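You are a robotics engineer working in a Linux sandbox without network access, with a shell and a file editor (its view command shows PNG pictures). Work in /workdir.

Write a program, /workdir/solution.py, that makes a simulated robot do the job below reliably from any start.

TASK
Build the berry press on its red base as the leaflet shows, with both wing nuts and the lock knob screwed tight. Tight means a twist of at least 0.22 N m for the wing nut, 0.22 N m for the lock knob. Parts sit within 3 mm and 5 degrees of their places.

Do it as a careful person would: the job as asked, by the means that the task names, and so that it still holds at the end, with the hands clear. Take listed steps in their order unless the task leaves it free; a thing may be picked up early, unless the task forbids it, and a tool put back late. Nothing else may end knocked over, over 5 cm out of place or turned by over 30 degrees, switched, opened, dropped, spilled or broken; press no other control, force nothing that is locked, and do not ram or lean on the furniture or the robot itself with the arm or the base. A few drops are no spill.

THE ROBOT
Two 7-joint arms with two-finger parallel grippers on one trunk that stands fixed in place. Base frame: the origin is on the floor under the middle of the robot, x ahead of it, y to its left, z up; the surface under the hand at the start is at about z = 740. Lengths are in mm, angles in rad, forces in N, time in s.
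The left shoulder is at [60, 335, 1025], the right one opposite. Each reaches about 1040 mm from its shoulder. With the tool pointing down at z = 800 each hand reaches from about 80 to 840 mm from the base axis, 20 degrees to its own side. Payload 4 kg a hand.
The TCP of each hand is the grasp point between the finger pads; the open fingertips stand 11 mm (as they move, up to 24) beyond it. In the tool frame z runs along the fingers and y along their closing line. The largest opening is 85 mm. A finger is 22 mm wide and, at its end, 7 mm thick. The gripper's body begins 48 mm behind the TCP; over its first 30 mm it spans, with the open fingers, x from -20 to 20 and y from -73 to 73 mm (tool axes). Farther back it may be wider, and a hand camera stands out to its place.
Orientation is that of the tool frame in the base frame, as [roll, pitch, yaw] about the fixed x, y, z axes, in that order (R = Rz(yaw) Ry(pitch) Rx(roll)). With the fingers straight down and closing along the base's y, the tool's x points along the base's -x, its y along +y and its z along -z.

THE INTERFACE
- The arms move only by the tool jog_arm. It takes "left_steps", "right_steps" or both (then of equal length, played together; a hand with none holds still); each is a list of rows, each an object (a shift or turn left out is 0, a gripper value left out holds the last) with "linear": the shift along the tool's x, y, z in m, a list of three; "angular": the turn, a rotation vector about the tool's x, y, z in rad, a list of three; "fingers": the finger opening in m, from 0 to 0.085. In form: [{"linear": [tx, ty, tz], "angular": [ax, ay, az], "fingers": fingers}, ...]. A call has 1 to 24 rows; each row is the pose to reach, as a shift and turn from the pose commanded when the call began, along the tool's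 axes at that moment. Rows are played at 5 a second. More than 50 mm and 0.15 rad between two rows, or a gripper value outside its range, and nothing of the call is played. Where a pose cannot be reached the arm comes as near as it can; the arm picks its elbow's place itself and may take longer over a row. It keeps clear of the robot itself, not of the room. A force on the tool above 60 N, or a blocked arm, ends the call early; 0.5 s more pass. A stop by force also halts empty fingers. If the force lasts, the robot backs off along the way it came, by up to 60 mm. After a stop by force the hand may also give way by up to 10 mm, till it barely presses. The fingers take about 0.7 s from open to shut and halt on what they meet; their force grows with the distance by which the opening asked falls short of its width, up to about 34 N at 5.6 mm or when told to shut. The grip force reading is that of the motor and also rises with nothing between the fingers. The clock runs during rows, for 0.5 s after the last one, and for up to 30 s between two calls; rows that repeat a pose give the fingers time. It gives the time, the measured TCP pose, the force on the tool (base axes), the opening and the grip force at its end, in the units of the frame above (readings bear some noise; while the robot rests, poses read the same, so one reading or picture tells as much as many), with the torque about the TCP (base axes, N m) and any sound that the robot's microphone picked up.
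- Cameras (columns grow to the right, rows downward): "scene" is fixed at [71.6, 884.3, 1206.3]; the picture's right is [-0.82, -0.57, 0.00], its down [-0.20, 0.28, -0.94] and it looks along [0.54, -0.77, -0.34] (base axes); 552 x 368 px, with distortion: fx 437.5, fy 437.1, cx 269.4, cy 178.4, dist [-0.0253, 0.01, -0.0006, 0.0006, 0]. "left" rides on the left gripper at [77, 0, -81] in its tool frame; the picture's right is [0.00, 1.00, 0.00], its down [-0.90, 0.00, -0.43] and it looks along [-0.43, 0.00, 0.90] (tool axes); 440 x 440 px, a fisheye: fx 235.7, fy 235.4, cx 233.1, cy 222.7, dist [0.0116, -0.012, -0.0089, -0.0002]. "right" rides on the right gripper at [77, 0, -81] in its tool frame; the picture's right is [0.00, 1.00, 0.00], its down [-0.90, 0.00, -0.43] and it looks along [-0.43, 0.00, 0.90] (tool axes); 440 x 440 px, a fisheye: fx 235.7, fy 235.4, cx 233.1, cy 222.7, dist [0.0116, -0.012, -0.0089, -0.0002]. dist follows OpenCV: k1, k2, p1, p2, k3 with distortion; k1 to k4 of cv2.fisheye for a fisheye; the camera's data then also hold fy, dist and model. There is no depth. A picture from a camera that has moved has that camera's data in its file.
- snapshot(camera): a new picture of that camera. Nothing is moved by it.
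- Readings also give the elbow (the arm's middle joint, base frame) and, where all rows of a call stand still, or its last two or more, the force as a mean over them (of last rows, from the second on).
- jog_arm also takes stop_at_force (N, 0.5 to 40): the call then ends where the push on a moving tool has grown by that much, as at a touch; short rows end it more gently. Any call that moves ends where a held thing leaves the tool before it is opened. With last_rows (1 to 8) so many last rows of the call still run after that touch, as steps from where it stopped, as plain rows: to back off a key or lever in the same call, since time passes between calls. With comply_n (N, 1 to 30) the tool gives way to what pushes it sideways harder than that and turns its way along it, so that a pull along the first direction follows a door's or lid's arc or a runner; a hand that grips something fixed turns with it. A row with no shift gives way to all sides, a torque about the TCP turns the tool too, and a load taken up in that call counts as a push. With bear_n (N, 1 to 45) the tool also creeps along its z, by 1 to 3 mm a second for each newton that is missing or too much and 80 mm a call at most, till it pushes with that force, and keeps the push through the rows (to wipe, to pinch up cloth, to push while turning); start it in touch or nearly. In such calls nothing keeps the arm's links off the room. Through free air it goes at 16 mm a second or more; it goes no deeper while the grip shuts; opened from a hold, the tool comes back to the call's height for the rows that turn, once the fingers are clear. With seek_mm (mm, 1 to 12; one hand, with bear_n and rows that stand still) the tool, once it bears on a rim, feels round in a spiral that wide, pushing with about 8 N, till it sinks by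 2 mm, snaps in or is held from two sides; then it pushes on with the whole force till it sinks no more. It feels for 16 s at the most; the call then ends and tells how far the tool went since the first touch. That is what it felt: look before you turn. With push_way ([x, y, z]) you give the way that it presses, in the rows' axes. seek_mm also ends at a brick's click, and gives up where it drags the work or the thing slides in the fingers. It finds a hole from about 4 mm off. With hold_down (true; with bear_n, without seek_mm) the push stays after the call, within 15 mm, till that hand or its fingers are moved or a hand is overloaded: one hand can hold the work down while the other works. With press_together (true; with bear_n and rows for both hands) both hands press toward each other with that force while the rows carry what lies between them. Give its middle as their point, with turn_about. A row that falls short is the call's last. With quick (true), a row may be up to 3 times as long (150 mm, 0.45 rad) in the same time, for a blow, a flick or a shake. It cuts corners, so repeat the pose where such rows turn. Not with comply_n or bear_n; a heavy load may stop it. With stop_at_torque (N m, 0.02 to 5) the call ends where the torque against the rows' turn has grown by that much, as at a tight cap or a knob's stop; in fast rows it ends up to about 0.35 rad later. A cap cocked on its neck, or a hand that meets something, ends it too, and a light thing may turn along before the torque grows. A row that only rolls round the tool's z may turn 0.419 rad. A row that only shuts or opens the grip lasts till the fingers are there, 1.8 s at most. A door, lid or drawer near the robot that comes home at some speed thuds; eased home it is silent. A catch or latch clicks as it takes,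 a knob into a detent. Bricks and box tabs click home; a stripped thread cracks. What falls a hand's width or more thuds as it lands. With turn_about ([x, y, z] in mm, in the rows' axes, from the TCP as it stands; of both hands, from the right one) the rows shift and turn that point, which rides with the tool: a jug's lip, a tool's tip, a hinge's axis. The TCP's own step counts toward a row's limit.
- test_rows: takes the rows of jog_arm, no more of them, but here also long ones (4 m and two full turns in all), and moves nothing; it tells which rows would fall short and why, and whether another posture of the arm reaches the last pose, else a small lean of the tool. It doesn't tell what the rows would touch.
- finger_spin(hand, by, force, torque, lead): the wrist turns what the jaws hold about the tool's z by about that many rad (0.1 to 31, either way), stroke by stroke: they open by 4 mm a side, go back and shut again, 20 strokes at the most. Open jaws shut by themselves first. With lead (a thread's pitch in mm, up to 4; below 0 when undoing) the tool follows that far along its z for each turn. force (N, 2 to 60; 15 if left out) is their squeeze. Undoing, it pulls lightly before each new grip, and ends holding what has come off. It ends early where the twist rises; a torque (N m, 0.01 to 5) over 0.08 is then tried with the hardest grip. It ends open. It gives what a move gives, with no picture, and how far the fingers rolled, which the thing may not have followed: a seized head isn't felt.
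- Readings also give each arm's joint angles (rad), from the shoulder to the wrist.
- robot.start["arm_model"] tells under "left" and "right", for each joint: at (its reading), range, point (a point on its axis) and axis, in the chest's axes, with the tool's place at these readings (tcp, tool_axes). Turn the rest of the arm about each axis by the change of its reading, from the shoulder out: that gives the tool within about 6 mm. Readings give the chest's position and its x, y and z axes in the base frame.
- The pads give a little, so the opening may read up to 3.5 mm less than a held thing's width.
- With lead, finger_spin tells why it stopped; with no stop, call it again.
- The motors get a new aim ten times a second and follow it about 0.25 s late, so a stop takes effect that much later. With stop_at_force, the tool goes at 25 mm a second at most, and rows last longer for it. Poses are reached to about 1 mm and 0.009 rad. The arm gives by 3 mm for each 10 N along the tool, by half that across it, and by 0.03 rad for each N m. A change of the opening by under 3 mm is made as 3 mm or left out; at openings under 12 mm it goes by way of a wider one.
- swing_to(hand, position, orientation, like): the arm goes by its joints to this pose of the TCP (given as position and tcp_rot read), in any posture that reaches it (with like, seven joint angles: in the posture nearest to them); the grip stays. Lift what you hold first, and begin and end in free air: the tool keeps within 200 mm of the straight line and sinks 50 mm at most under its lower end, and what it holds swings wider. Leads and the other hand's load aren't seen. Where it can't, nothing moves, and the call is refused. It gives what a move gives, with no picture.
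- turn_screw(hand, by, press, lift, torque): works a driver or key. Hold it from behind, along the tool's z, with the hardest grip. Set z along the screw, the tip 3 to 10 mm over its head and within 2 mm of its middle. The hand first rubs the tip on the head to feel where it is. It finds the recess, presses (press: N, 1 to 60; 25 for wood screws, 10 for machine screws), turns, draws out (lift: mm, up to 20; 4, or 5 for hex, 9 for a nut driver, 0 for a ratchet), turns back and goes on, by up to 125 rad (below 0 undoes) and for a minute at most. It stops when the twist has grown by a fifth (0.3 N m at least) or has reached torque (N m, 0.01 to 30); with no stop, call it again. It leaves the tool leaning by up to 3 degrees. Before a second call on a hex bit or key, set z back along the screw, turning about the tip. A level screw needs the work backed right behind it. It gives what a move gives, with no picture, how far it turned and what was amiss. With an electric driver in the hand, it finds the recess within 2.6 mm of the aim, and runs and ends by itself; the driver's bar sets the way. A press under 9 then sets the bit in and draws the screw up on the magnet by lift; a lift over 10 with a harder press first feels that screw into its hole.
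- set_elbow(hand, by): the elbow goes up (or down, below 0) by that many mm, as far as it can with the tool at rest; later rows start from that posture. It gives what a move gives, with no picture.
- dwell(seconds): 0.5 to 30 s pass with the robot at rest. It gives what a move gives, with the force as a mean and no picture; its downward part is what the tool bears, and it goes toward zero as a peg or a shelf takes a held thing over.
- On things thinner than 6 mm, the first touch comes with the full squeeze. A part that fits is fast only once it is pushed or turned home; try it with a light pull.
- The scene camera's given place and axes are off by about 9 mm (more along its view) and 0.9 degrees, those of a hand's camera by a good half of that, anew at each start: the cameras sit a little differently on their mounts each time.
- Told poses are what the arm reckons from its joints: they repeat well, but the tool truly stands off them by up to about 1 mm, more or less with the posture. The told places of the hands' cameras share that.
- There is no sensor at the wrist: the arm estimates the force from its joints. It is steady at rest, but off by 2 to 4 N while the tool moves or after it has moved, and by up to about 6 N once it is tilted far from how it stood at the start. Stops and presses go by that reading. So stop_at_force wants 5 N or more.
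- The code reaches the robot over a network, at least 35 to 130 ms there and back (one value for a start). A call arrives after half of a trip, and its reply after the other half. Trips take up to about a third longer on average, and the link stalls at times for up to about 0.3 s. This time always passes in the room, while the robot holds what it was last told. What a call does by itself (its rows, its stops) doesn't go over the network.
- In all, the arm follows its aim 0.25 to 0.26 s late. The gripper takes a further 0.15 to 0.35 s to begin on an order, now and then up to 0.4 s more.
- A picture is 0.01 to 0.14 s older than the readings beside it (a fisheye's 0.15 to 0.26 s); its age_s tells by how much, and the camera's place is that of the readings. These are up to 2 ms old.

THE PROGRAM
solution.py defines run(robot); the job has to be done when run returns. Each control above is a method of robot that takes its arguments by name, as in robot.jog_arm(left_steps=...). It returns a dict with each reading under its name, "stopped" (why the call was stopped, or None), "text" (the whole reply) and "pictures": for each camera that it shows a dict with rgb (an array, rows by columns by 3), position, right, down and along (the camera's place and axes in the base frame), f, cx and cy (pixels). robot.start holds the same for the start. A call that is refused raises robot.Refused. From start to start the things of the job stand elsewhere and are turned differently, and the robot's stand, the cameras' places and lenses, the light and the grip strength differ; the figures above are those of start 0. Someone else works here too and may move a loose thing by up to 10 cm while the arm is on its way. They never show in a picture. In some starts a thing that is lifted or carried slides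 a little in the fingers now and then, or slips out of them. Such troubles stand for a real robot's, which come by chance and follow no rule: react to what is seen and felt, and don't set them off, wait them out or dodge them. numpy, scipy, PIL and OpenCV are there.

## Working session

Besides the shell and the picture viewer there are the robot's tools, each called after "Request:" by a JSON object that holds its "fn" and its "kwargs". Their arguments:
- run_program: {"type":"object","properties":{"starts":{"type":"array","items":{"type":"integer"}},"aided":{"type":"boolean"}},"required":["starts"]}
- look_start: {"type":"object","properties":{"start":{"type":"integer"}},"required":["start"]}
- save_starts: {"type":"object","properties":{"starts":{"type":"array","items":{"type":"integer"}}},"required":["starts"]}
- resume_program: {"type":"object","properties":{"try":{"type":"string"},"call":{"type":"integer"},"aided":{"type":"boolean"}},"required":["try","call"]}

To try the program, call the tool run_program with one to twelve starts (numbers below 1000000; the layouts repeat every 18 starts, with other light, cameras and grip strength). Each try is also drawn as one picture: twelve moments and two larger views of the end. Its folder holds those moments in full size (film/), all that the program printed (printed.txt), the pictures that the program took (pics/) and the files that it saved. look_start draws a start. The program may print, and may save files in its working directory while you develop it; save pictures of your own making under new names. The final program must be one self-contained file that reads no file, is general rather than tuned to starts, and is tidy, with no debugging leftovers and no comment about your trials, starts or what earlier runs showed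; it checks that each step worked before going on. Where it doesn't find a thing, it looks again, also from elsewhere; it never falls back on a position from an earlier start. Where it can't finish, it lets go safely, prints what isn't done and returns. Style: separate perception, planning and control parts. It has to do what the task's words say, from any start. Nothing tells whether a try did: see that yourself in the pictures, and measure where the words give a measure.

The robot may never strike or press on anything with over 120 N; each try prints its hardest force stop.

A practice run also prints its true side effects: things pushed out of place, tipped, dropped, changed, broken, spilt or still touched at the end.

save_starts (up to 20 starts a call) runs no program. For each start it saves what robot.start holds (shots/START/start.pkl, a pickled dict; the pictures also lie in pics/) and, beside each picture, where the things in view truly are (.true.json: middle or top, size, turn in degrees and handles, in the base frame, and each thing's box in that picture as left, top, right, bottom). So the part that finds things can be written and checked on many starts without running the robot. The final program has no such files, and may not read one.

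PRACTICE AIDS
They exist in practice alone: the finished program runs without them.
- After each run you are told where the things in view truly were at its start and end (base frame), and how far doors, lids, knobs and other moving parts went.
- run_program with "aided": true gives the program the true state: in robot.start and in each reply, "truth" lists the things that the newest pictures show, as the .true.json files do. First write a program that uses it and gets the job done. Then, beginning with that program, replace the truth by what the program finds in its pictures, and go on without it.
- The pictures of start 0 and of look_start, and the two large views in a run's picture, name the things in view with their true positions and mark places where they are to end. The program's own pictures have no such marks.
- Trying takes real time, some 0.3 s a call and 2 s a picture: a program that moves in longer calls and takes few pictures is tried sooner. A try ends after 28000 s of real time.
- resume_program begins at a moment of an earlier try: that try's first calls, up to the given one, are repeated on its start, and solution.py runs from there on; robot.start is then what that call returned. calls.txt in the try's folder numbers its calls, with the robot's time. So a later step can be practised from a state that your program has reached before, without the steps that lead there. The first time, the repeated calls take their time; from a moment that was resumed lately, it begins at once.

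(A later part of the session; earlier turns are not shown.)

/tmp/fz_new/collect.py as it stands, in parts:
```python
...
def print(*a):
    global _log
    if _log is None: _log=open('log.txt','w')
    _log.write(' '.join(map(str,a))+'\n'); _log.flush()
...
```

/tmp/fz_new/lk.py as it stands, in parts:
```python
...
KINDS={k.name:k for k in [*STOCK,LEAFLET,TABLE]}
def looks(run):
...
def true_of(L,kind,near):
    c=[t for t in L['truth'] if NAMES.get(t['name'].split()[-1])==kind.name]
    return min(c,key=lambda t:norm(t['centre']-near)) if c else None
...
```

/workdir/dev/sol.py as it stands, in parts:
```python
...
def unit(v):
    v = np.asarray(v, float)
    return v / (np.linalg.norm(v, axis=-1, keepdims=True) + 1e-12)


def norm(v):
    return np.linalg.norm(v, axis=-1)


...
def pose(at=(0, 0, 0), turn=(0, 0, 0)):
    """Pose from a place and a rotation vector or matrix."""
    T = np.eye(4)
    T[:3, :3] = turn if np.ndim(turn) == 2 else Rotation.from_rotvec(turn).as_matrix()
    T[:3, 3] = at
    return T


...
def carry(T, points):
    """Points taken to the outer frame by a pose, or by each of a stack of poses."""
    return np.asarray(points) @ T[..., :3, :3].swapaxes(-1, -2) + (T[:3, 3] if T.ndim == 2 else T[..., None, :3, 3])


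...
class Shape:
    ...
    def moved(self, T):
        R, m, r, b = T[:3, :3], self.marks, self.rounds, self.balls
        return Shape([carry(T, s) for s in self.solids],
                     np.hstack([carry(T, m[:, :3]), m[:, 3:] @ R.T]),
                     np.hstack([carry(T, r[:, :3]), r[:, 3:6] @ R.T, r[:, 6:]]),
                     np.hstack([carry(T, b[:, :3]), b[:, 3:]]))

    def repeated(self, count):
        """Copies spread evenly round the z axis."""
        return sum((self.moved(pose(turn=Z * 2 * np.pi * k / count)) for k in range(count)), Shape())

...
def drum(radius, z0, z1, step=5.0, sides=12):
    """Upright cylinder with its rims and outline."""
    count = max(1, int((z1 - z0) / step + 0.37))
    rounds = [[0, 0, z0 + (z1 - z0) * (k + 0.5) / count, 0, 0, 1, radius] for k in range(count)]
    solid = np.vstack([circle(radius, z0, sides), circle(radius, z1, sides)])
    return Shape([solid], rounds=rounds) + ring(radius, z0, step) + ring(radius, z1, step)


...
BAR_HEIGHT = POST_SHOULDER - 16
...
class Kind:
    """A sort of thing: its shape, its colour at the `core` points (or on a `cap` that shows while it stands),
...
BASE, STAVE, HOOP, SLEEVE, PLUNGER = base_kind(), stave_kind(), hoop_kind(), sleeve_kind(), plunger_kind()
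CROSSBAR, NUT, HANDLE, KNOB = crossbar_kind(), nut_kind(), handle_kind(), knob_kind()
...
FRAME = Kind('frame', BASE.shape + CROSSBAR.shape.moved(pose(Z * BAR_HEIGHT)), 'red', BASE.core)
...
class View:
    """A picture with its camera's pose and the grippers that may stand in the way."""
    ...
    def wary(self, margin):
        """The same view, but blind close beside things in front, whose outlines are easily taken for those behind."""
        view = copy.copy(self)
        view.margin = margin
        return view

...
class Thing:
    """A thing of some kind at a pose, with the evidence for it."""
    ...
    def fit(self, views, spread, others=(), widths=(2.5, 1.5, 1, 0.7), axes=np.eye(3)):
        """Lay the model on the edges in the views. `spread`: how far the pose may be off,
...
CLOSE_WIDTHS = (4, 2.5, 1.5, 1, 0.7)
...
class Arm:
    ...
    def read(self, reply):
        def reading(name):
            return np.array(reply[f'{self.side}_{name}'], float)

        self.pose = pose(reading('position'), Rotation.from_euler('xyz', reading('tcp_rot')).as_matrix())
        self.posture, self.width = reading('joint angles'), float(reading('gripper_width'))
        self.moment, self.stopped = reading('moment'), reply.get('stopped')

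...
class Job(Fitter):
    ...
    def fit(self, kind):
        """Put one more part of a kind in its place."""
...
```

```bash
cd /workdir; dev/cl.sh 024_start4020 682 758 190 | grep -E "torque|force" | tail -14 | sed -E 's/stopped/STOP/' | cut -c1-135; dev/cl.sh 024_start4020 757 768 190 | cut -c1-110;  dev/cl.sh 024_start4020 777 777 290; grep -n "^TWISTS" -A4 src/d_planning.py; grep -n "def best_twist" -A32 src/d_planning.py | sed -E 's/^[0-9]+[-:]//'
```

```text
720 1159.3 {force: 12} r 4 p[756.8 -29.1 979] F[-0.3 -0.3 1.3] M[0.1, -0.13, 0.22] w25.7/0.0 q7 1.571 
721 1164.5 {torque: 0.36} r 23 p[756.9 -28.2 980.5] F[-0.4 2 0.1] M[0.21, -0.33, 0.07] w25.7/0.5 q7 -2.152 
726 1173.4 {force: 12} r 4 p[756.3 -30.3 977] F[-0.4 -0.4 0.8] M[0.14, -0.07, 0.25] w25.7/0.0 q7 1.552 
727 1178.6 {torque: 0.36} r 23 p[757.6 -28.7 979.8] F[0.3 2.1 0.2] M[0.19, -0.11, 0.14] w25.7/0.5 q7 -2.168 
732 1187.7 {force: 12} r 4 p[756.4 -28.8 978.9] F[-0.7 -1 0.8] M[0.11, -0.18, 0.2] w25.7/0.0 q7 1.564 
733 1193.1 {torque: 0.36} r 23 p[756.5 -28.1 981] F[0.7 1.2 1.8] M[0.37, -0.28, 0.17] w25.9/0.8 q7 -2.183 
738 1202.1 {force: 12} r 4 p[756.1 -29.2 979] F[-1 -0.8 1.5] M[0.01, -0.15, 0.15] w25.7/0.0 q7 1.548 
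739 1207.4 {torque: 0.36} r 23 p[756.3 -27.4 980.8] F[0.5 1.8 1.2] M[0.23, -0.1, 0.23] w25.9/0.8 q7 -2.194 
744 1216.4 {force: 12} r 4 p[756 -29.4 978] F[-0.6 -1 1.5] M[0.22, -0.08, 0.23] w25.7/0.0 q7 1.543 
745 1221.6 {torque: 0.36} r 23 p[757.2 -29.4 979.8] F[1.1 2.4 1.9] M[0.04, 0.01, 0.18] w25.9/0.9 q7 -2.203 
750 1230.7 {force: 12} r 4 p[757.3 -29.3 978.8] F[-0.1 -0.5 0.7] M[0.09, -0.21, 0.18] w25.7/0.0 q7 1.541 
751 1235.9 {torque: 0.36} r 23 p[756.6 -29 980.9] F[0.6 2 0.6] M[0.1, -0.18, 0.21] w25.7/0.5 q7 -2.213 
756 1246.4 {force: 12} r 4 p[756.5 -29.2 979.3] F[-0.2 0.3 0.4] M[0.07, -0.02, 0.26] w25.7/0.2 q7 1.538 
757 1251.9 {torque: 0.36} r 23 p[748.9 -22.5 977.5] F[-7.2 -1.9 0.5] M[0.37, 0.04, 0.35] w19.9/8.2 q7 -2.002 STOP in row 23 (right hand
757 1251.9 {torque: 0.36} r 23 p[748.9 -22.5 977.5] F[-7.2 -1.9 0.5] M[0.37, 0.04, 0.35] w19.9/8.2 q7 -2.002 s
758 1252.7 r 4 p[754.5 -26.6 978] F[-3.4 -0.4 0.3] M[0.08, -0.17, 0.19] w26.9/1.0 q7 -1.817 stopped in row 2 (
759 1253.9 r 3 p[756.2 -29.7 978.3] F[-0.7 -0.9 -0.5] M[0.28, -0.15, 0.2] w25.9/0.0 q7 -1.552 
760 1254.8 r 2 p[756.3 -29.7 978.7] F[-0.4 -1.1 -0.4] M[0.28, -0.12, 0.18] w25.9/0.0 q7 -1.553 
761 1255.8 r 2 p[756.3 -29.4 978.8] F[0 -1 -0.1] M[0.25, -0.04, 0.2] w25.9/0.0 q7 -1.614 
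762 1256.8 r 2 p[756.1 -29.4 979.5] F[-0.4 -1.4 -0.1] M[0.12, -0.31, 0.14] w25.9/0.0 q7 -1.684 
763 1257.8 r 2 p[756.2 -28.4 978.6] F[-0.1 0.4 -0.1] M[0.33, -0.17, 0.42] w26.4/0.6 q7 -1.751 
764 1258.8 r 2 p[756 -27.9 978.9] F[1.5 1 -0.3] M[0.32, -0.31, 0.37] w28.3/3.4 q7 -1.81 
765 1260.2 r 2 p[750.4 -24.3 976.9] F[-8.3 1.1 -0.1] M[0.4, -0.01, 0.44] w20.4/10.6 q7 -1.876 
766 1262.3 r 2 p[750.5 -24.6 976.8] F[0.4 -1.6 -0.5] M[0.2, -0.05, 0.27] w34.3/0.0 q7 -1.876 
767 1263.6 r 1 p[755.2 -27.2 978.9] F[-9.5 4.3 -0.7] M[0.08, 0.08, 0.71] w28.8/16.1 q7 -1.857 
768 1266.1 {torque: 0.36} r 3 p[753.9 -23.6 979.6] F[-2 -0.4 -0.1] M[0.25, -0.2, 0.17] w25.7/1.7 q7 -2.208 sto
777 1276.7 r 3 p[755.7 -28 979.2] F[-0.5 0 1.4] M[0.24, -0.17, 0.16] w24.7/0.3 q7 -1.909 stopped in row 3 (right hand): the held thing left the tool; the commanded pose is now the measured one
296:TWISTS = {NUT: Twist(8.25, 15, 25, (7.5, 5, 2.5), np.arange(8) * np.pi / 4, 1.95, True),
297-          KNOB: Twist(7, 23, 40, (13, 10), (0, np.pi), 0.9, False)}
298-
299-
300-def pushed(thing, contact, way, runs):
    def best_twist(self, thing, centre, twist):
        """The most upright way to have the fingers round a nut or knob in which the hand can go through its strokes.
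        The tool's axis passes through the centre."""
        rows = [(aimed(centre, out * np.sin(tilt) - Z * np.cos(tilt), out) @ pose(Z * (depth - fingertip(twist.opening)), Z * roll),
                 8 * tilt + (twist.depths[0] - depth) / 4)
                for out in circle(1, 0, 16) for tilt in np.radians(np.arange(0, 31, 3)) for roll in twist.rolls for depth in twist.depths]
        tools, costs = map(np.array, zip(*rows))
        widths = np.full(len(rows), twist.opening)
        ways = self.free(Ways(tool=tools, cost=costs, width=widths, opening=widths), 10, self.arms, [thing])
        ways.cost = ways.cost + 0.5 * ways.posture[:, 6] ** 2
        ways = ways.cheapest_first()
        for way in (ways[k] for k in range(len(ways))):
            path = twist.rehearsal(way.tool, centre)
            if way.arm.chain.stretch(path).max() < LONGEST_REACH - 5 and self.hand_gap(path, twist.opening, [thing]).min() > 2:
                postures = way.arm.chain.track(way.posture, path)
                if postures is not None and way.arm.chain.slack(postures) > 0.25:
                    return way
        return None

    def lack(self, arm, tools, height):
        """How far hand and load are short of a height over the table."""
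        low = carry(tools, np.vstack([gripper_balls(85)[::7, :3], arm.load_points]))[..., 2].min(1)
        return np.maximum(TABLE_Z + height - low, 0)

    def hoisted(self, arm, tools, height):
        """The poses raised to a height, and drawn in where that is out of reach."""
        tools = shifted(tools, Z * self.lack(arm, tools, height)[:, None])
        wrist = backed(tools, WRIST_TO_TCP)[:, :3, 3] - arm.chain.shoulder
        over = norm(wrist[:, :2]) - np.sqrt(np.maximum(LONGEST_REACH ** 2 - wrist[:, 2] ** 2, 0))
        return shifted(tools, -unit(wrist * [1, 1, 0]) * np.maximum(over, 0)[:, None])

    def vias(self, arm, posture, height, fold, tuck):
        """Postures from the arm's own to another; between them it is tucked in by a share, and raised to a height."""
```

```bash
cd /workdir; for r in runs/024_* runs/018_*; do echo -n "${r:5} "; grep -E "WRENCH|TWIST| turns" $r/log.txt | sed -E "s/.*TWIST \('(.)[a-z]*', ([0-9]+).*/<\1\2/; s/.*WRENCH (.).*calls ([0-9]+).*/\1\2/; s/.* turns ([0-9.]+).*/\1>/" | tr '\n' ' '; echo; done
```

```text
024_start4017 <r0 F15 T9 6.3> <l3 T10 6.2> <r9 6.6> 
024_start4018 <r0 T8 6.3> <r12 F15 T10 6.2> 
024_start4020 <r21 F7 F5 9.6> <r18 F8 T9 10.2> <r0 T11 6.2> <r12 6.6> 
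024_start4024 <r0 T8 6.2> <r0 T9 6.2> <r0 6.6> 
024_start4026 <l21 F10 T9 6.2> <l0 T9 6.2> <l15 6.6> 
024_start4027 <r0 T9 6.2> <l3 T9 6.2> <r9 6.6> 
024_start4028 <r0 T9 6.2> <l6 T8 6.2> <r9 6.6> 
024_start4029 <l0 T8 6.3> <r3 T8 6.2> <l9 8.3> 
024_start4030 <l0 T8 6.2> <l0 T10 6.2> <l0 6.6> 
024_start4031 <r0 T10 6.3> <l0 T9 6.2> <l3 6.6> 
024_start4033 <l15 F10 T9 6.2> <r0 T10 6.2> <l12 6.3> 
024_start4041 <l21 T10 6.2> <l0 T9 6.3> <l12 6.6> 
018_start3046 <r0 T6 6.2> <r12 T11 6.2> <r12 6.6> 
018_start3047 
018_start3052 <r0 T9 6.2> <r0 F15 T5 6.2> 
018_start3054 
018_start3055 <r0 T6 6.2> <l3 T5 6.2> <r9 6.6> 
018_start3056 <r0 T5 6.2> <r9 T8 6.2> <r9 6.6> 
018_start3057 <l0 T6 6.2> <r3 T8 6.2> <l9 6.9> 
018_start3058 <l0 T7 6.2> <l0 T7 6.2> <l0 7.2> 
018_start3059 <r0 T6 6.3> <l0 T6 6.2> <l3 6.9> 
018_start3070 <r0 T7 6.2> <r0 T8 6.2> <r0 6.6> 
018_start3074 <r0 T9 6.1> <l6 T7 6.2> <r9 6.6> 
018_start3076 <l0 T9 6.2> <l0 T6 6.2> <l0 6.6> 
```

```bash
cd /workdir/dev; cat > r16.py <<'E'
from lk import *
cv2.setNumThreads(1)
POSTS={4026:[(599,135),(811,127)],4027:[(625,76),(625,-136)],4028:[(637,16),(639,-196)],4029:[(625,-86),(625,126)],4030:[(468,360),(519,565)],4031:[(543,-116),(535,96)],4017:[(625,-136),(625,76)],4018:[(680,0),(661,-211)],4020:[(766,-28),(560,-76)],4024:[(514,-579),(359,-434)],4033:[(522,12),(734,14)],4041:[(569,75),(781,78)]}
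rows=[]
for d in sorted(glob.glob('/workdir/runs/024_*')+glob.glob('/workdir/runs/018_*')):
  run=d.split('/')[-1]; s=int(run[-4:])
  log=open(d+'/log.txt').read().splitlines()
  calls=[int(l.split()[0][1:]) for l in log if ' press support' in l]
  for L in [L for L in looks(run) if L['call'] in calls and L['load'] and L['load'][0]=='wing nut']:
    th=L['things']; base=[t for t in th if t.kind is BASE][0]
    posts=[carry(base.pose,np.array([x,0,214.])) for x in (106,-106)]
    k=int(norm(posts[1]-L['tool'][:3,3])<norm(posts[0]-L['tool'][:3,3])); p=np.array([106-212*k,0,214.])
    if s in POSTS: tr=min(np.array(POSTS[s],float),key=lambda q:norm(q-posts[k][:2]))
    else:
        t=true_of(L,CROSSBAR,base.middle)
        if t is None: continue
        a=np.radians(t['yaw']); tr=min([np.array(t['centre'][:2])+x*np.array([np.cos(a),np.sin(a)]) for x in (106,-106)],key=lambda q:norm(q-posts[k][:2]))
    rows.append((run,L['call'],L['view'],th,L['tool'],L['load'],p,tr))
pickle.dump([(r,c,v.__dict__,[(t.kind.name,t.pose) for t in th],*rest) for r,c,v,th,*rest in rows],open('/tmp/nutlooks.pkl','wb')); print(len(rows))
E
python3 r16.py; cat > r17.py <<'E'
from lk import *
cv2.setNumThreads(1)
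E=[];names=[]
BAR=Kind('f',CROSSBAR.shape.moved(pose(Z*BAR_HEIGHT))+(drum(8,120,190,8)+drum(3.6,190,218,2)).moved(pose([106,0,0])).repeated(2),'red',BASE.core)
for run,call,vd,th,tool,load,p,tr in pickle.load(open('/tmp/nutlooks.pkl','rb')):
    v=View.__new__(View); v.__dict__.update(vd); th=[Thing(KINDS[n],T) for n,T in th]
    base=[t for t in th if t.kind is BASE][0]; others=[t for t in th if t.kind not in (BASE,CROSSBAR)]+[Thing(NUT,tool@load[1])]
    ax=unit(tool[:2,2]); M=np.array([ax,[-ax[1],ax[0]]])
    row=[M@(carry(base.pose,p)[:2]-tr)]; su=[]
    for kind,sp,w in ((FRAME,2,0),(FRAME,2,6),(FRAME,1,0),(FRAME,.5,0),(FRAME,.25,0),(BAR,2,0),(BAR,.5,0)):
        b=Thing(kind,base.pose).fit([v.wary(w)],[sp,sp,.6,.002,.002,.005*sp],others,CLOSE_WIDTHS[1:]); row.append(M@(carry(b.pose,p)[:2]-tr)); su.append(b.support)
    E.append(row); names.append((run,call,round(su[0],2)))
E=np.array(E); np.set_printoptions(precision=2)
print('rms',np.sqrt((E**2).mean(0)).T); print('max',abs(E).max(0).T); print('mean',E.mean(0).T)
np.set_printoptions(precision=1)
for k in np.argsort(-norm(E[:,1]))[:6]: print(names[k],E[k].T.round(1).tolist())
E
python3 r17.py
```

```text
45
rms [[0.86 1.22 1.29 0.95 0.76 0.73 1.3  0.81]
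 [0.84 0.98 0.99 0.99 0.99 0.91 1.   0.97]]
max [[2.95 2.94 4.02 2.05 1.56 2.41 3.24 2.01]
 [2.89 4.41 4.41 4.49 4.57 4.52 4.34 4.45]]
mean [[-0.09 -0.5  -0.53 -0.34 -0.18 -0.12 -0.58 -0.25]
 [ 0.1   0.03  0.03  0.07  0.09  0.06  0.02  0.08]]
('024_start4020', 663, np.float64(0.6)) [[2.0, -0.4, -0.4, -0.0, 0.4, 0.9, -0.5, 0.2], [2.9, 4.4, 4.4, 4.5, 4.6, 4.5, 4.3, 4.5]]
('024_start4030', 770, np.float64(0.45)) [[0.5, -2.9, -4.0, -0.6, 0.3, 0.4, -3.2, 0.3], [-0.6, 0.4, 0.3, 0.7, 1.0, -0.3, 0.3, 0.7]]
('018_start3070', 587, np.float64(0.61)) [[-0.3, -2.5, -2.5, -2.1, -1.3, -1.1, -2.7, -1.6], [-1.0, 0.2, 0.2, 0.2, 0.1, 0.0, 0.3, 0.2]]
('024_start4024', 715, np.float64(0.62)) [[-0.1, -2.3, -2.3, -2.0, -1.0, -0.3, -2.6, -1.1], [-0.3, 0.7, 0.7, 0.7, 0.6, 0.5, 0.8, 0.6]]
('018_start3052', 624, np.float64(0.6)) [[0.7, -2.3, -2.3, -1.6, -0.9, 0.2, -2.0, -1.2], [-0.4, 0.3, 0.3, 0.6, 0.6, 0.0, 0.8, 0.4]]
('018_start3070', 713, np.float64(0.61)) [[0.8, -2.2, -2.2, -1.4, -0.1, 1.0, -2.4, -0.5], [0.9, 0.6, 0.6, 0.7, 0.9, 0.9, 0.5, 0.8]]
```

```bash
cd /workdir; grep -n "FRAME" src/*.py dev/wrap.py dev/dry.py dev/fuzz.py; sed -n '/    def free(self/,/    def best_twist/p' src/d_planning.py
```

```text
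src/b_models.py:171:FRAME = Kind('frame', BASE.shape + CROSSBAR.shape.moved(pose(Z * BAR_HEIGHT)), 'red', BASE.core)
src/f_job.py:149:        fresh = fit_standing(FRAME if kind is NUT else carrier.kind, carrier.pose, views, others)
    def free(self, ways, rise, arms, skip=(), slide=np.zeros(3), margin=1.0):
        """Those ways that an arm reaches and in which the hand touches nothing, be it open and drawing back,
        or shut, sliding and rising; cheapest first."""
        found = []
        for arm in arms:
            posture, strain = self.reachable(arm, ways.tool, [backed(ways.tool, STAND_OFF), shifted(ways.tool, slide + rise * Z)])
            found.append(dict(ways.__dict__, arm=np.full(len(ways), arm), posture=posture,
                              cost=ways.cost + strain + 0.3 * arm.parked))
        ways = Ways(**{name: np.concatenate([part[name] for part in found]) for name in found[0]}).cheapest_first()
        moves = [(0, Z * 0), (None, Z * 0), (25, Z * 0), (50, Z * 0), (STAND_OFF, Z * 0), (None, slide + Z * 18), (None, slide + Z * 40)]
        moves += [(None, slide * share) for share in (0.5, 1) if slide.any()]
        for back, shift in moves:
            if len(ways):
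                tools = shifted(backed(ways.tool, back or 0), shift)
                gap = self.hand_gap(tools, ways.width if back is None else ways.opening, skip)
                ways.cost = ways.cost + np.where(gap > (2.5 if back else margin), 0.7 * ramp(gap, 6, 1) ** 2, np.inf)
                ways = ways.cheapest_first()
        return ways

    def way_out(self, thing):
        """The shortest level slide (often none) after which a thing can be lifted, or None. Nothing gets under the rest."""
        rests = [other for other in self.things if other.kind is REST]
        skin = carry(thing.pose, thing.kind.skin)
        sunk = min(self.gap(skin[None] + Z * 3, 0.0, [thing])[0], 0)
        slides = [heading(angle) * far for far in (20, 40, 65, 95, 130) for angle in np.arange(16) * np.pi / 8]
        for slide in [np.zeros(3)] + slides:
            shifts = np.vstack([np.linspace(0, 1, 7)[1:, None] * slide + Z * 3, slide + Z * np.array([[8], [14], [22], [32], [45], [60]])])
            gaps = self.gap(skin + shifts[:, None], 0.0, [thing] if slide.any() else [thing, *rests])
            if gaps.min() > max(sunk, -2) - 1.5 and (not slide.any() or gaps[6:].min() > 3):
                return slide
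        return None

    def spots(self, kind, near, drops=(0,)):
        """Free places on the table, or a little over it, where a thing can be let go for a new grasp; their costs,
        and the rise from there."""
        grid = carry(self.table.pose, lattice(np.arange(-300, 200, 25), np.arange(-500, 501, 25), [0]))
        free = np.min([thing.gap(grid + Z * z, 0.0, 250) for thing in self.things for z in (4, 45)], axis=0)
        edge = carry(inverse(self.table.pose), grid)[:, 0] + TABLE_HALF[0]
        extent = max(norm(kind.corners[:, :2]).max(), 0.7 * kind.radius)
        far = np.min([norm((grid - arm.chain.shoulder)[:, :2]) for arm in self.arms], axis=0)
        costs = 2 * ramp(free - extent, 100, 15) + 2 * ramp(far, 540, 740) + 2 * ramp(far, 420, 300) \
            + ramp(edge - extent, 70, 20) + norm(grid - near) / 500
        costs[(free < extent + 15) | (edge < extent + 20)] = np.inf
        places, prices = [], []
        for _ in range(7):
            spot, cost = grid[costs.argmin()], costs.min()
            costs[norm(grid - spot) < 110] = np.inf
            for rest, drop in itertools.product(kind.rests, drops):
                for yaw in np.arange(1 if kind.round and abs(rest[2, 2]) > 0.99 else 12) * np.pi / 6:
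                    places.append(pose(spot + Z * drop, Z * yaw) @ rest)
                    prices.append(cost + 2.5 * min(np.arccos(rest[2, 2]), 2) ** 2 + 1.2 * drop ** 0.5)
        return np.array(places), np.array(prices), LIFT

    def best_pick(self, thing, places, costs, rise):
        """The best way to take a thing so that it can be put at one of the places, or None."""
        kind, slide, best = thing.kind, self.way_out(thing), None
        for shallower in (0, 2, 4) if slide is not None else ():
            if best and best.cost < min(costs) + 3 + shallower:
                break
            grasps = grasps_of(kind).drawn_back(shallower)
            picks = self.ways(kind, thing.pose[None], [norm(slide) / 20], grasps, LIFT, self.arms, [thing], slide)
            order = list(dict.fromkeys(picks.grasp))
            for batch in (order[first:first + 16] for first in range(0, len(order), 16)):
                some = picks[np.isin(picks.grasp, batch)]
                if best and best.cost < some.cost[0] + min(costs) + 1:
                    break
                arms = [arm for arm in self.arms if arm in some.arm]
                puts = self.ways(kind, places, costs, grasps.only(batch).lifted(), rise, arms, [thing], margin=2.5)
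                match = (some.grasp[:, None] == np.array(batch)[puts.grasp]) & (some.arm[:, None] == puts.arm)
                some.cost = some.cost + np.where(match, puts.cost, np.inf).min(1, initial=np.inf)
                some = some.cheapest_first()
                if some and (not best or some.cost[0] < best.cost):
                    best = some[0]
                    best.thing, best.moves = thing, np.array([pose(3 * Z), pose(slide + 3 * Z)])
        return best

    def covered(self, thing, poses):
        """The share of a thing that would meet something if it were lifted from each of some poses."""
        skin = carry(poses, thing.kind.skin[::len(thing.kind.skin) // 50 + 1])
        return (self.gap(skin[:, :, None] + lattice([0], [0], [10, 21, 32, 43, 54]), 0.0, [thing], 5) < 4.5).mean(1)

    def wriggle(self, thing, tool, width):
        """Small moves over the table that work a held thing free till it can be lifted; None if none are found."""
        skin, balls = carry(thing.pose, thing.kind.skin), gripper_balls(width)
        points, radii = np.vstack([skin, carry(tool, balls[:, :3])]), np.r_[np.zeros(len(skin)), balls[:, 3]]
        least = min(self.gap(points[None] + 3 * Z, radii, [thing])[0] - 0.5, 1.5)
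        steps = [step for step in itertools.product((-1, 0, 1), repeat=4) if 0 < norm(step) < 1.5]
        trails = {(0, 0, 0, 0): [pose(3 * Z)]}
        front = list(trails)
        for _ in range(25):
            cells = []
            for cell, step in itertools.product(front, steps):
                x, y, z, spin = there = tuple(np.add(cell, step))
                if there not in trails and 0 <= z <= 3:
                    trails[there] = trails[cell] + [shifted(turned(np.eye(4), 0.09 * spin * Z, tool[:3, 3]), [7 * x, 7 * y, 3 + 5 * z])]
                    cells.append(there)
            moves = np.reshape([trails[cell][-1] for cell in cells], (-1, 4, 4))
            gaps = self.gap(carry(moves, points), radii, [thing], 5)
            free = np.nonzero(gaps > least)[0]
            if not len(free):
                break
            covered = self.covered(thing, moves[free] @ thing.pose)
            order = np.argsort(covered + 0.1 * ramp(gaps[free], 5, 0))
            front = [cells[k] for k in free[order[:14]]]
            lift = shifted(np.array([moves[free[order[0]]] @ tool] * 3), lattice([0], [0], [20, 40, LIFT]))
            if covered[order[0]] == 0 and self.hand_gap(lift, width, [thing]).min() > 1:
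                return np.array(trails[front[0]])
        return None

    def best_pull(self, thing):
        """The best way to take a thing that lies under others and has no straight way out, or None."""
        if not self.covered(thing, thing.pose[None])[0]:
            return None
        picks = self.ways(thing.kind, thing.pose[None], [0], grasps_of(thing.kind).drawn_back(1), LIFT, self.arms, [thing])
        for _ in range(4):
            if not picks or picks.cost[0] > HOPELESS:
                break
            pick = picks[0]
            pick.thing, pick.moves = thing, self.wriggle(thing, pick.tool, pick.width)
            if pick.moves is not None and pick.arm.chain.track(pick.posture, pick.moves @ pick.tool) is not None:
                return pick
            picks = picks[norm(carry(picks.tool, [[0, 0, -100]])[:, 0] - carry(pick.tool, -100 * Z)) > 25]
        return None

    def grasp_costs(self, thing, poses, slide=np.zeros(3)):
        """What the easiest of a sample of grasps would cost with the thing at each of some poses; HOPELESS where none is free."""
        grasps = grasps_of(thing.kind).drawn_back(1.5)
        sample = np.random.RandomState(0).permutation(len(grasps.poses))[:480 // len(turns_of(thing.kind))]
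        skins = carry(poses, thing.kind.skin) + slide
        lifts = np.min([self.gap(skins + Z * up, 0.0, [thing]) for up in (12, 25, 45)], axis=0) > 0
        costs = np.full(len(poses), HOPELESS)
        if lifts.any():
            ways = self.ways(thing.kind, poses[lifts], np.zeros(len(poses)), grasps.only(sample), LIFT, self.arms, [thing], slide)
            np.minimum.at(costs, np.nonzero(lifts)[0][ways.place], ways.cost)
        return costs

    def hemmed_in(self, thing, base):
        """Whether a part that lies near the base could not be taken once the parts before it are in."""
        if norm((thing.middle - base.pose[:3, 3])[:2]) > 250:
            return False
        later = copy.copy(self)
        earlier = [kind for kind in (STAVE, HOOP, CROSSBAR) if kind is STAVE or PARTS.index(kind) < PARTS.index(thing.kind)]
        later.things = [other for other in self.things if other.kind not in PARTS]
        later.things += [Thing(kind, seat) for kind in earlier for seat in seats_of(kind, base)]
        slide = later.way_out(thing)
        return slide is None or later.grasp_costs(thing, thing.pose[None], slide)[0] == HOPELESS

    def inset(self, points):
        """How far points lie within the table's edges."""
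        return (TABLE_HALF - abs(carry(inverse(self.table.pose), points)[..., :2])).min(-1)

    def awkward(self, thing, T):
        """How badly a thing would lie at this pose: far off, hemmed in, covered, near the table's edge, or where it was pushed from."""
        skin, middle = carry(T, thing.kind.skin[::4]), carry(T, thing.kind.middle)
        far = min(norm((middle - arm.chain.shoulder)[:2]) for arm in self.arms)
        edge = self.inset(skin).min()
        hemmed = sum(ramp(other.gap(skin, 0.0, 90).mean(), 90, 0) * min(other.kind.high[2] / 100, 1) for other in self.without(thing))
        again = sum(ramp(norm(middle - spot), 40, 10) for spot in self.shoved_from)
        return 4 * ramp(far, 600, 900) + 3 * hemmed + 8 * self.covered(thing, T[None])[0] + 4 * ramp(edge, 70, 10) + 2 * again

    def shoves(self, thing):
        """Pushes along the table that meet nothing and keep off its edges: (price, contact, slide, fingers' opening, the thing's pose afterwards)."""
        skin, runs = carry(thing.pose, thing.kind.skin) - thing.middle, np.arange(10, 121, 10)
        sunk = min(self.gap(skin[None] + thing.middle + 3 * Z, 0.0, [thing])[0], 0)
        inset = min(self.inset(skin + thing.middle).min() - 1, 25)
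        for way in circle(1, 0, 16):
            side = np.cross(Z, way)
            broad = np.ptp(skin @ side)
            for offset in (0, 0.33 * broad, -0.33 * broad)[:3 if broad > 60 and not (thing.kind.round and abs(thing.pose[2, 2]) > 0.9) else 1]:
                rears = [(skin @ way)[abs(skin @ side - offset - shift) < 7].min(initial=0) for shift in (-7, 7)]
                contact = thing.middle * [1, 1, 0] + side * offset + way * min(rears)
                poses = pushed(thing, contact, way, runs)
                skins = carry(poses, thing.kind.skin)
                free = (self.gap(skins + 3 * Z, 0.0, [thing]) > sunk - 1.5) & (self.inset(skins).min(1) > inset)
                ends = np.arange(np.cumprod(free).sum())[:0:-2]
                if len(ends):
                    costs = ndimage.convolve1d(self.grasp_costs(thing, poses[ends]), [0.2, 0.6, 0.2])
                    prices = costs + [self.awkward(thing, T) for T in poses[ends]] + runs[ends] / 120 + np.ptp(rears) / 10
                    opening = 0 if offset or broad < 35 else 14 if broad < 80 else 40
                    yield from ((price, contact, way * runs[end], opening, poses[end]) for price, end in zip(prices, ends))

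    def best_shove(self, thing):
        """The best way to push a thing along the table with the fingertips to where it is easier to take, or None."""
        best, unmoved = None, HOPELESS + self.awkward(thing, thing.pose)
        for price, contact, slide, opening, end in sorted(self.shoves(thing), key=lambda shove: shove[0]):
            if price > unmoved + 3 or best and best.cost < price + 1:
                break
            slide = slide + 8 * unit(slide)
            ways = self.free(self.behind(thing, contact, unit(slide), opening), LIFT, self.arms, [thing], slide)
            if ways and (not best or ways.cost[0] / 2 + price < best.cost):
                best = ways[0]
                best.cost, best.thing, best.moves, best.end = best.cost / 2 + price, thing, pose(slide)[None], end
        return best

    def behind(self, thing, contact, way, opening):
        """Ways to put the fingertips on the table just behind the spot at which a thing is to be pushed."""
        tools = np.array([aimed(Z * 0, out * np.sin(tilt) - Z * np.cos(tilt), out) @ pose(turn=Z * roll) for out in circle(1, 0, 16)
                          for tilt in (0.01, 0.35, 0.6, 0.85) for roll in np.arange(4 if tilt > 0.1 else 1) * np.pi / 2])
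        balls, rows = gripper_balls(opening), []
        tools = backed(tools, fingertip(opening))
        heights = carry(tools, balls[:, :3])[..., 2] - balls[:, 3]
        tools = shifted(tools, Z * (TABLE_Z + 2.5 - heights.min(1))[:, None])[balls[heights.argmin(1), 2] > 0]
        left = np.ones(len(tools), bool)
        for gap in (13, 19, 26, 34):
            there = shifted(tools, contact - way * gap)
            points = np.concatenate([carry(backed(there, back), balls[:, :3]) for back in (0, 15)], 1)
            clear = thing.gap(points.reshape(-1, 3), np.tile(balls[:, 3], 2 * len(tools)), 5).reshape(len(tools), -1).min(1) > 3
            rows += [(T, gap / 30 + abs(T[:3, 1] @ way) * (opening > 0) + 1 + T[2, 2]) for T in there[clear & left]]
            left &= ~clear
        return Ways(tool=np.reshape([T for T, _ in rows], (-1, 4, 4)), cost=np.array([cost for _, cost in rows]),
                    width=np.full(len(rows), opening), opening=np.full(len(rows), opening))

    def best_twist(self, thing, centre, twist):
```

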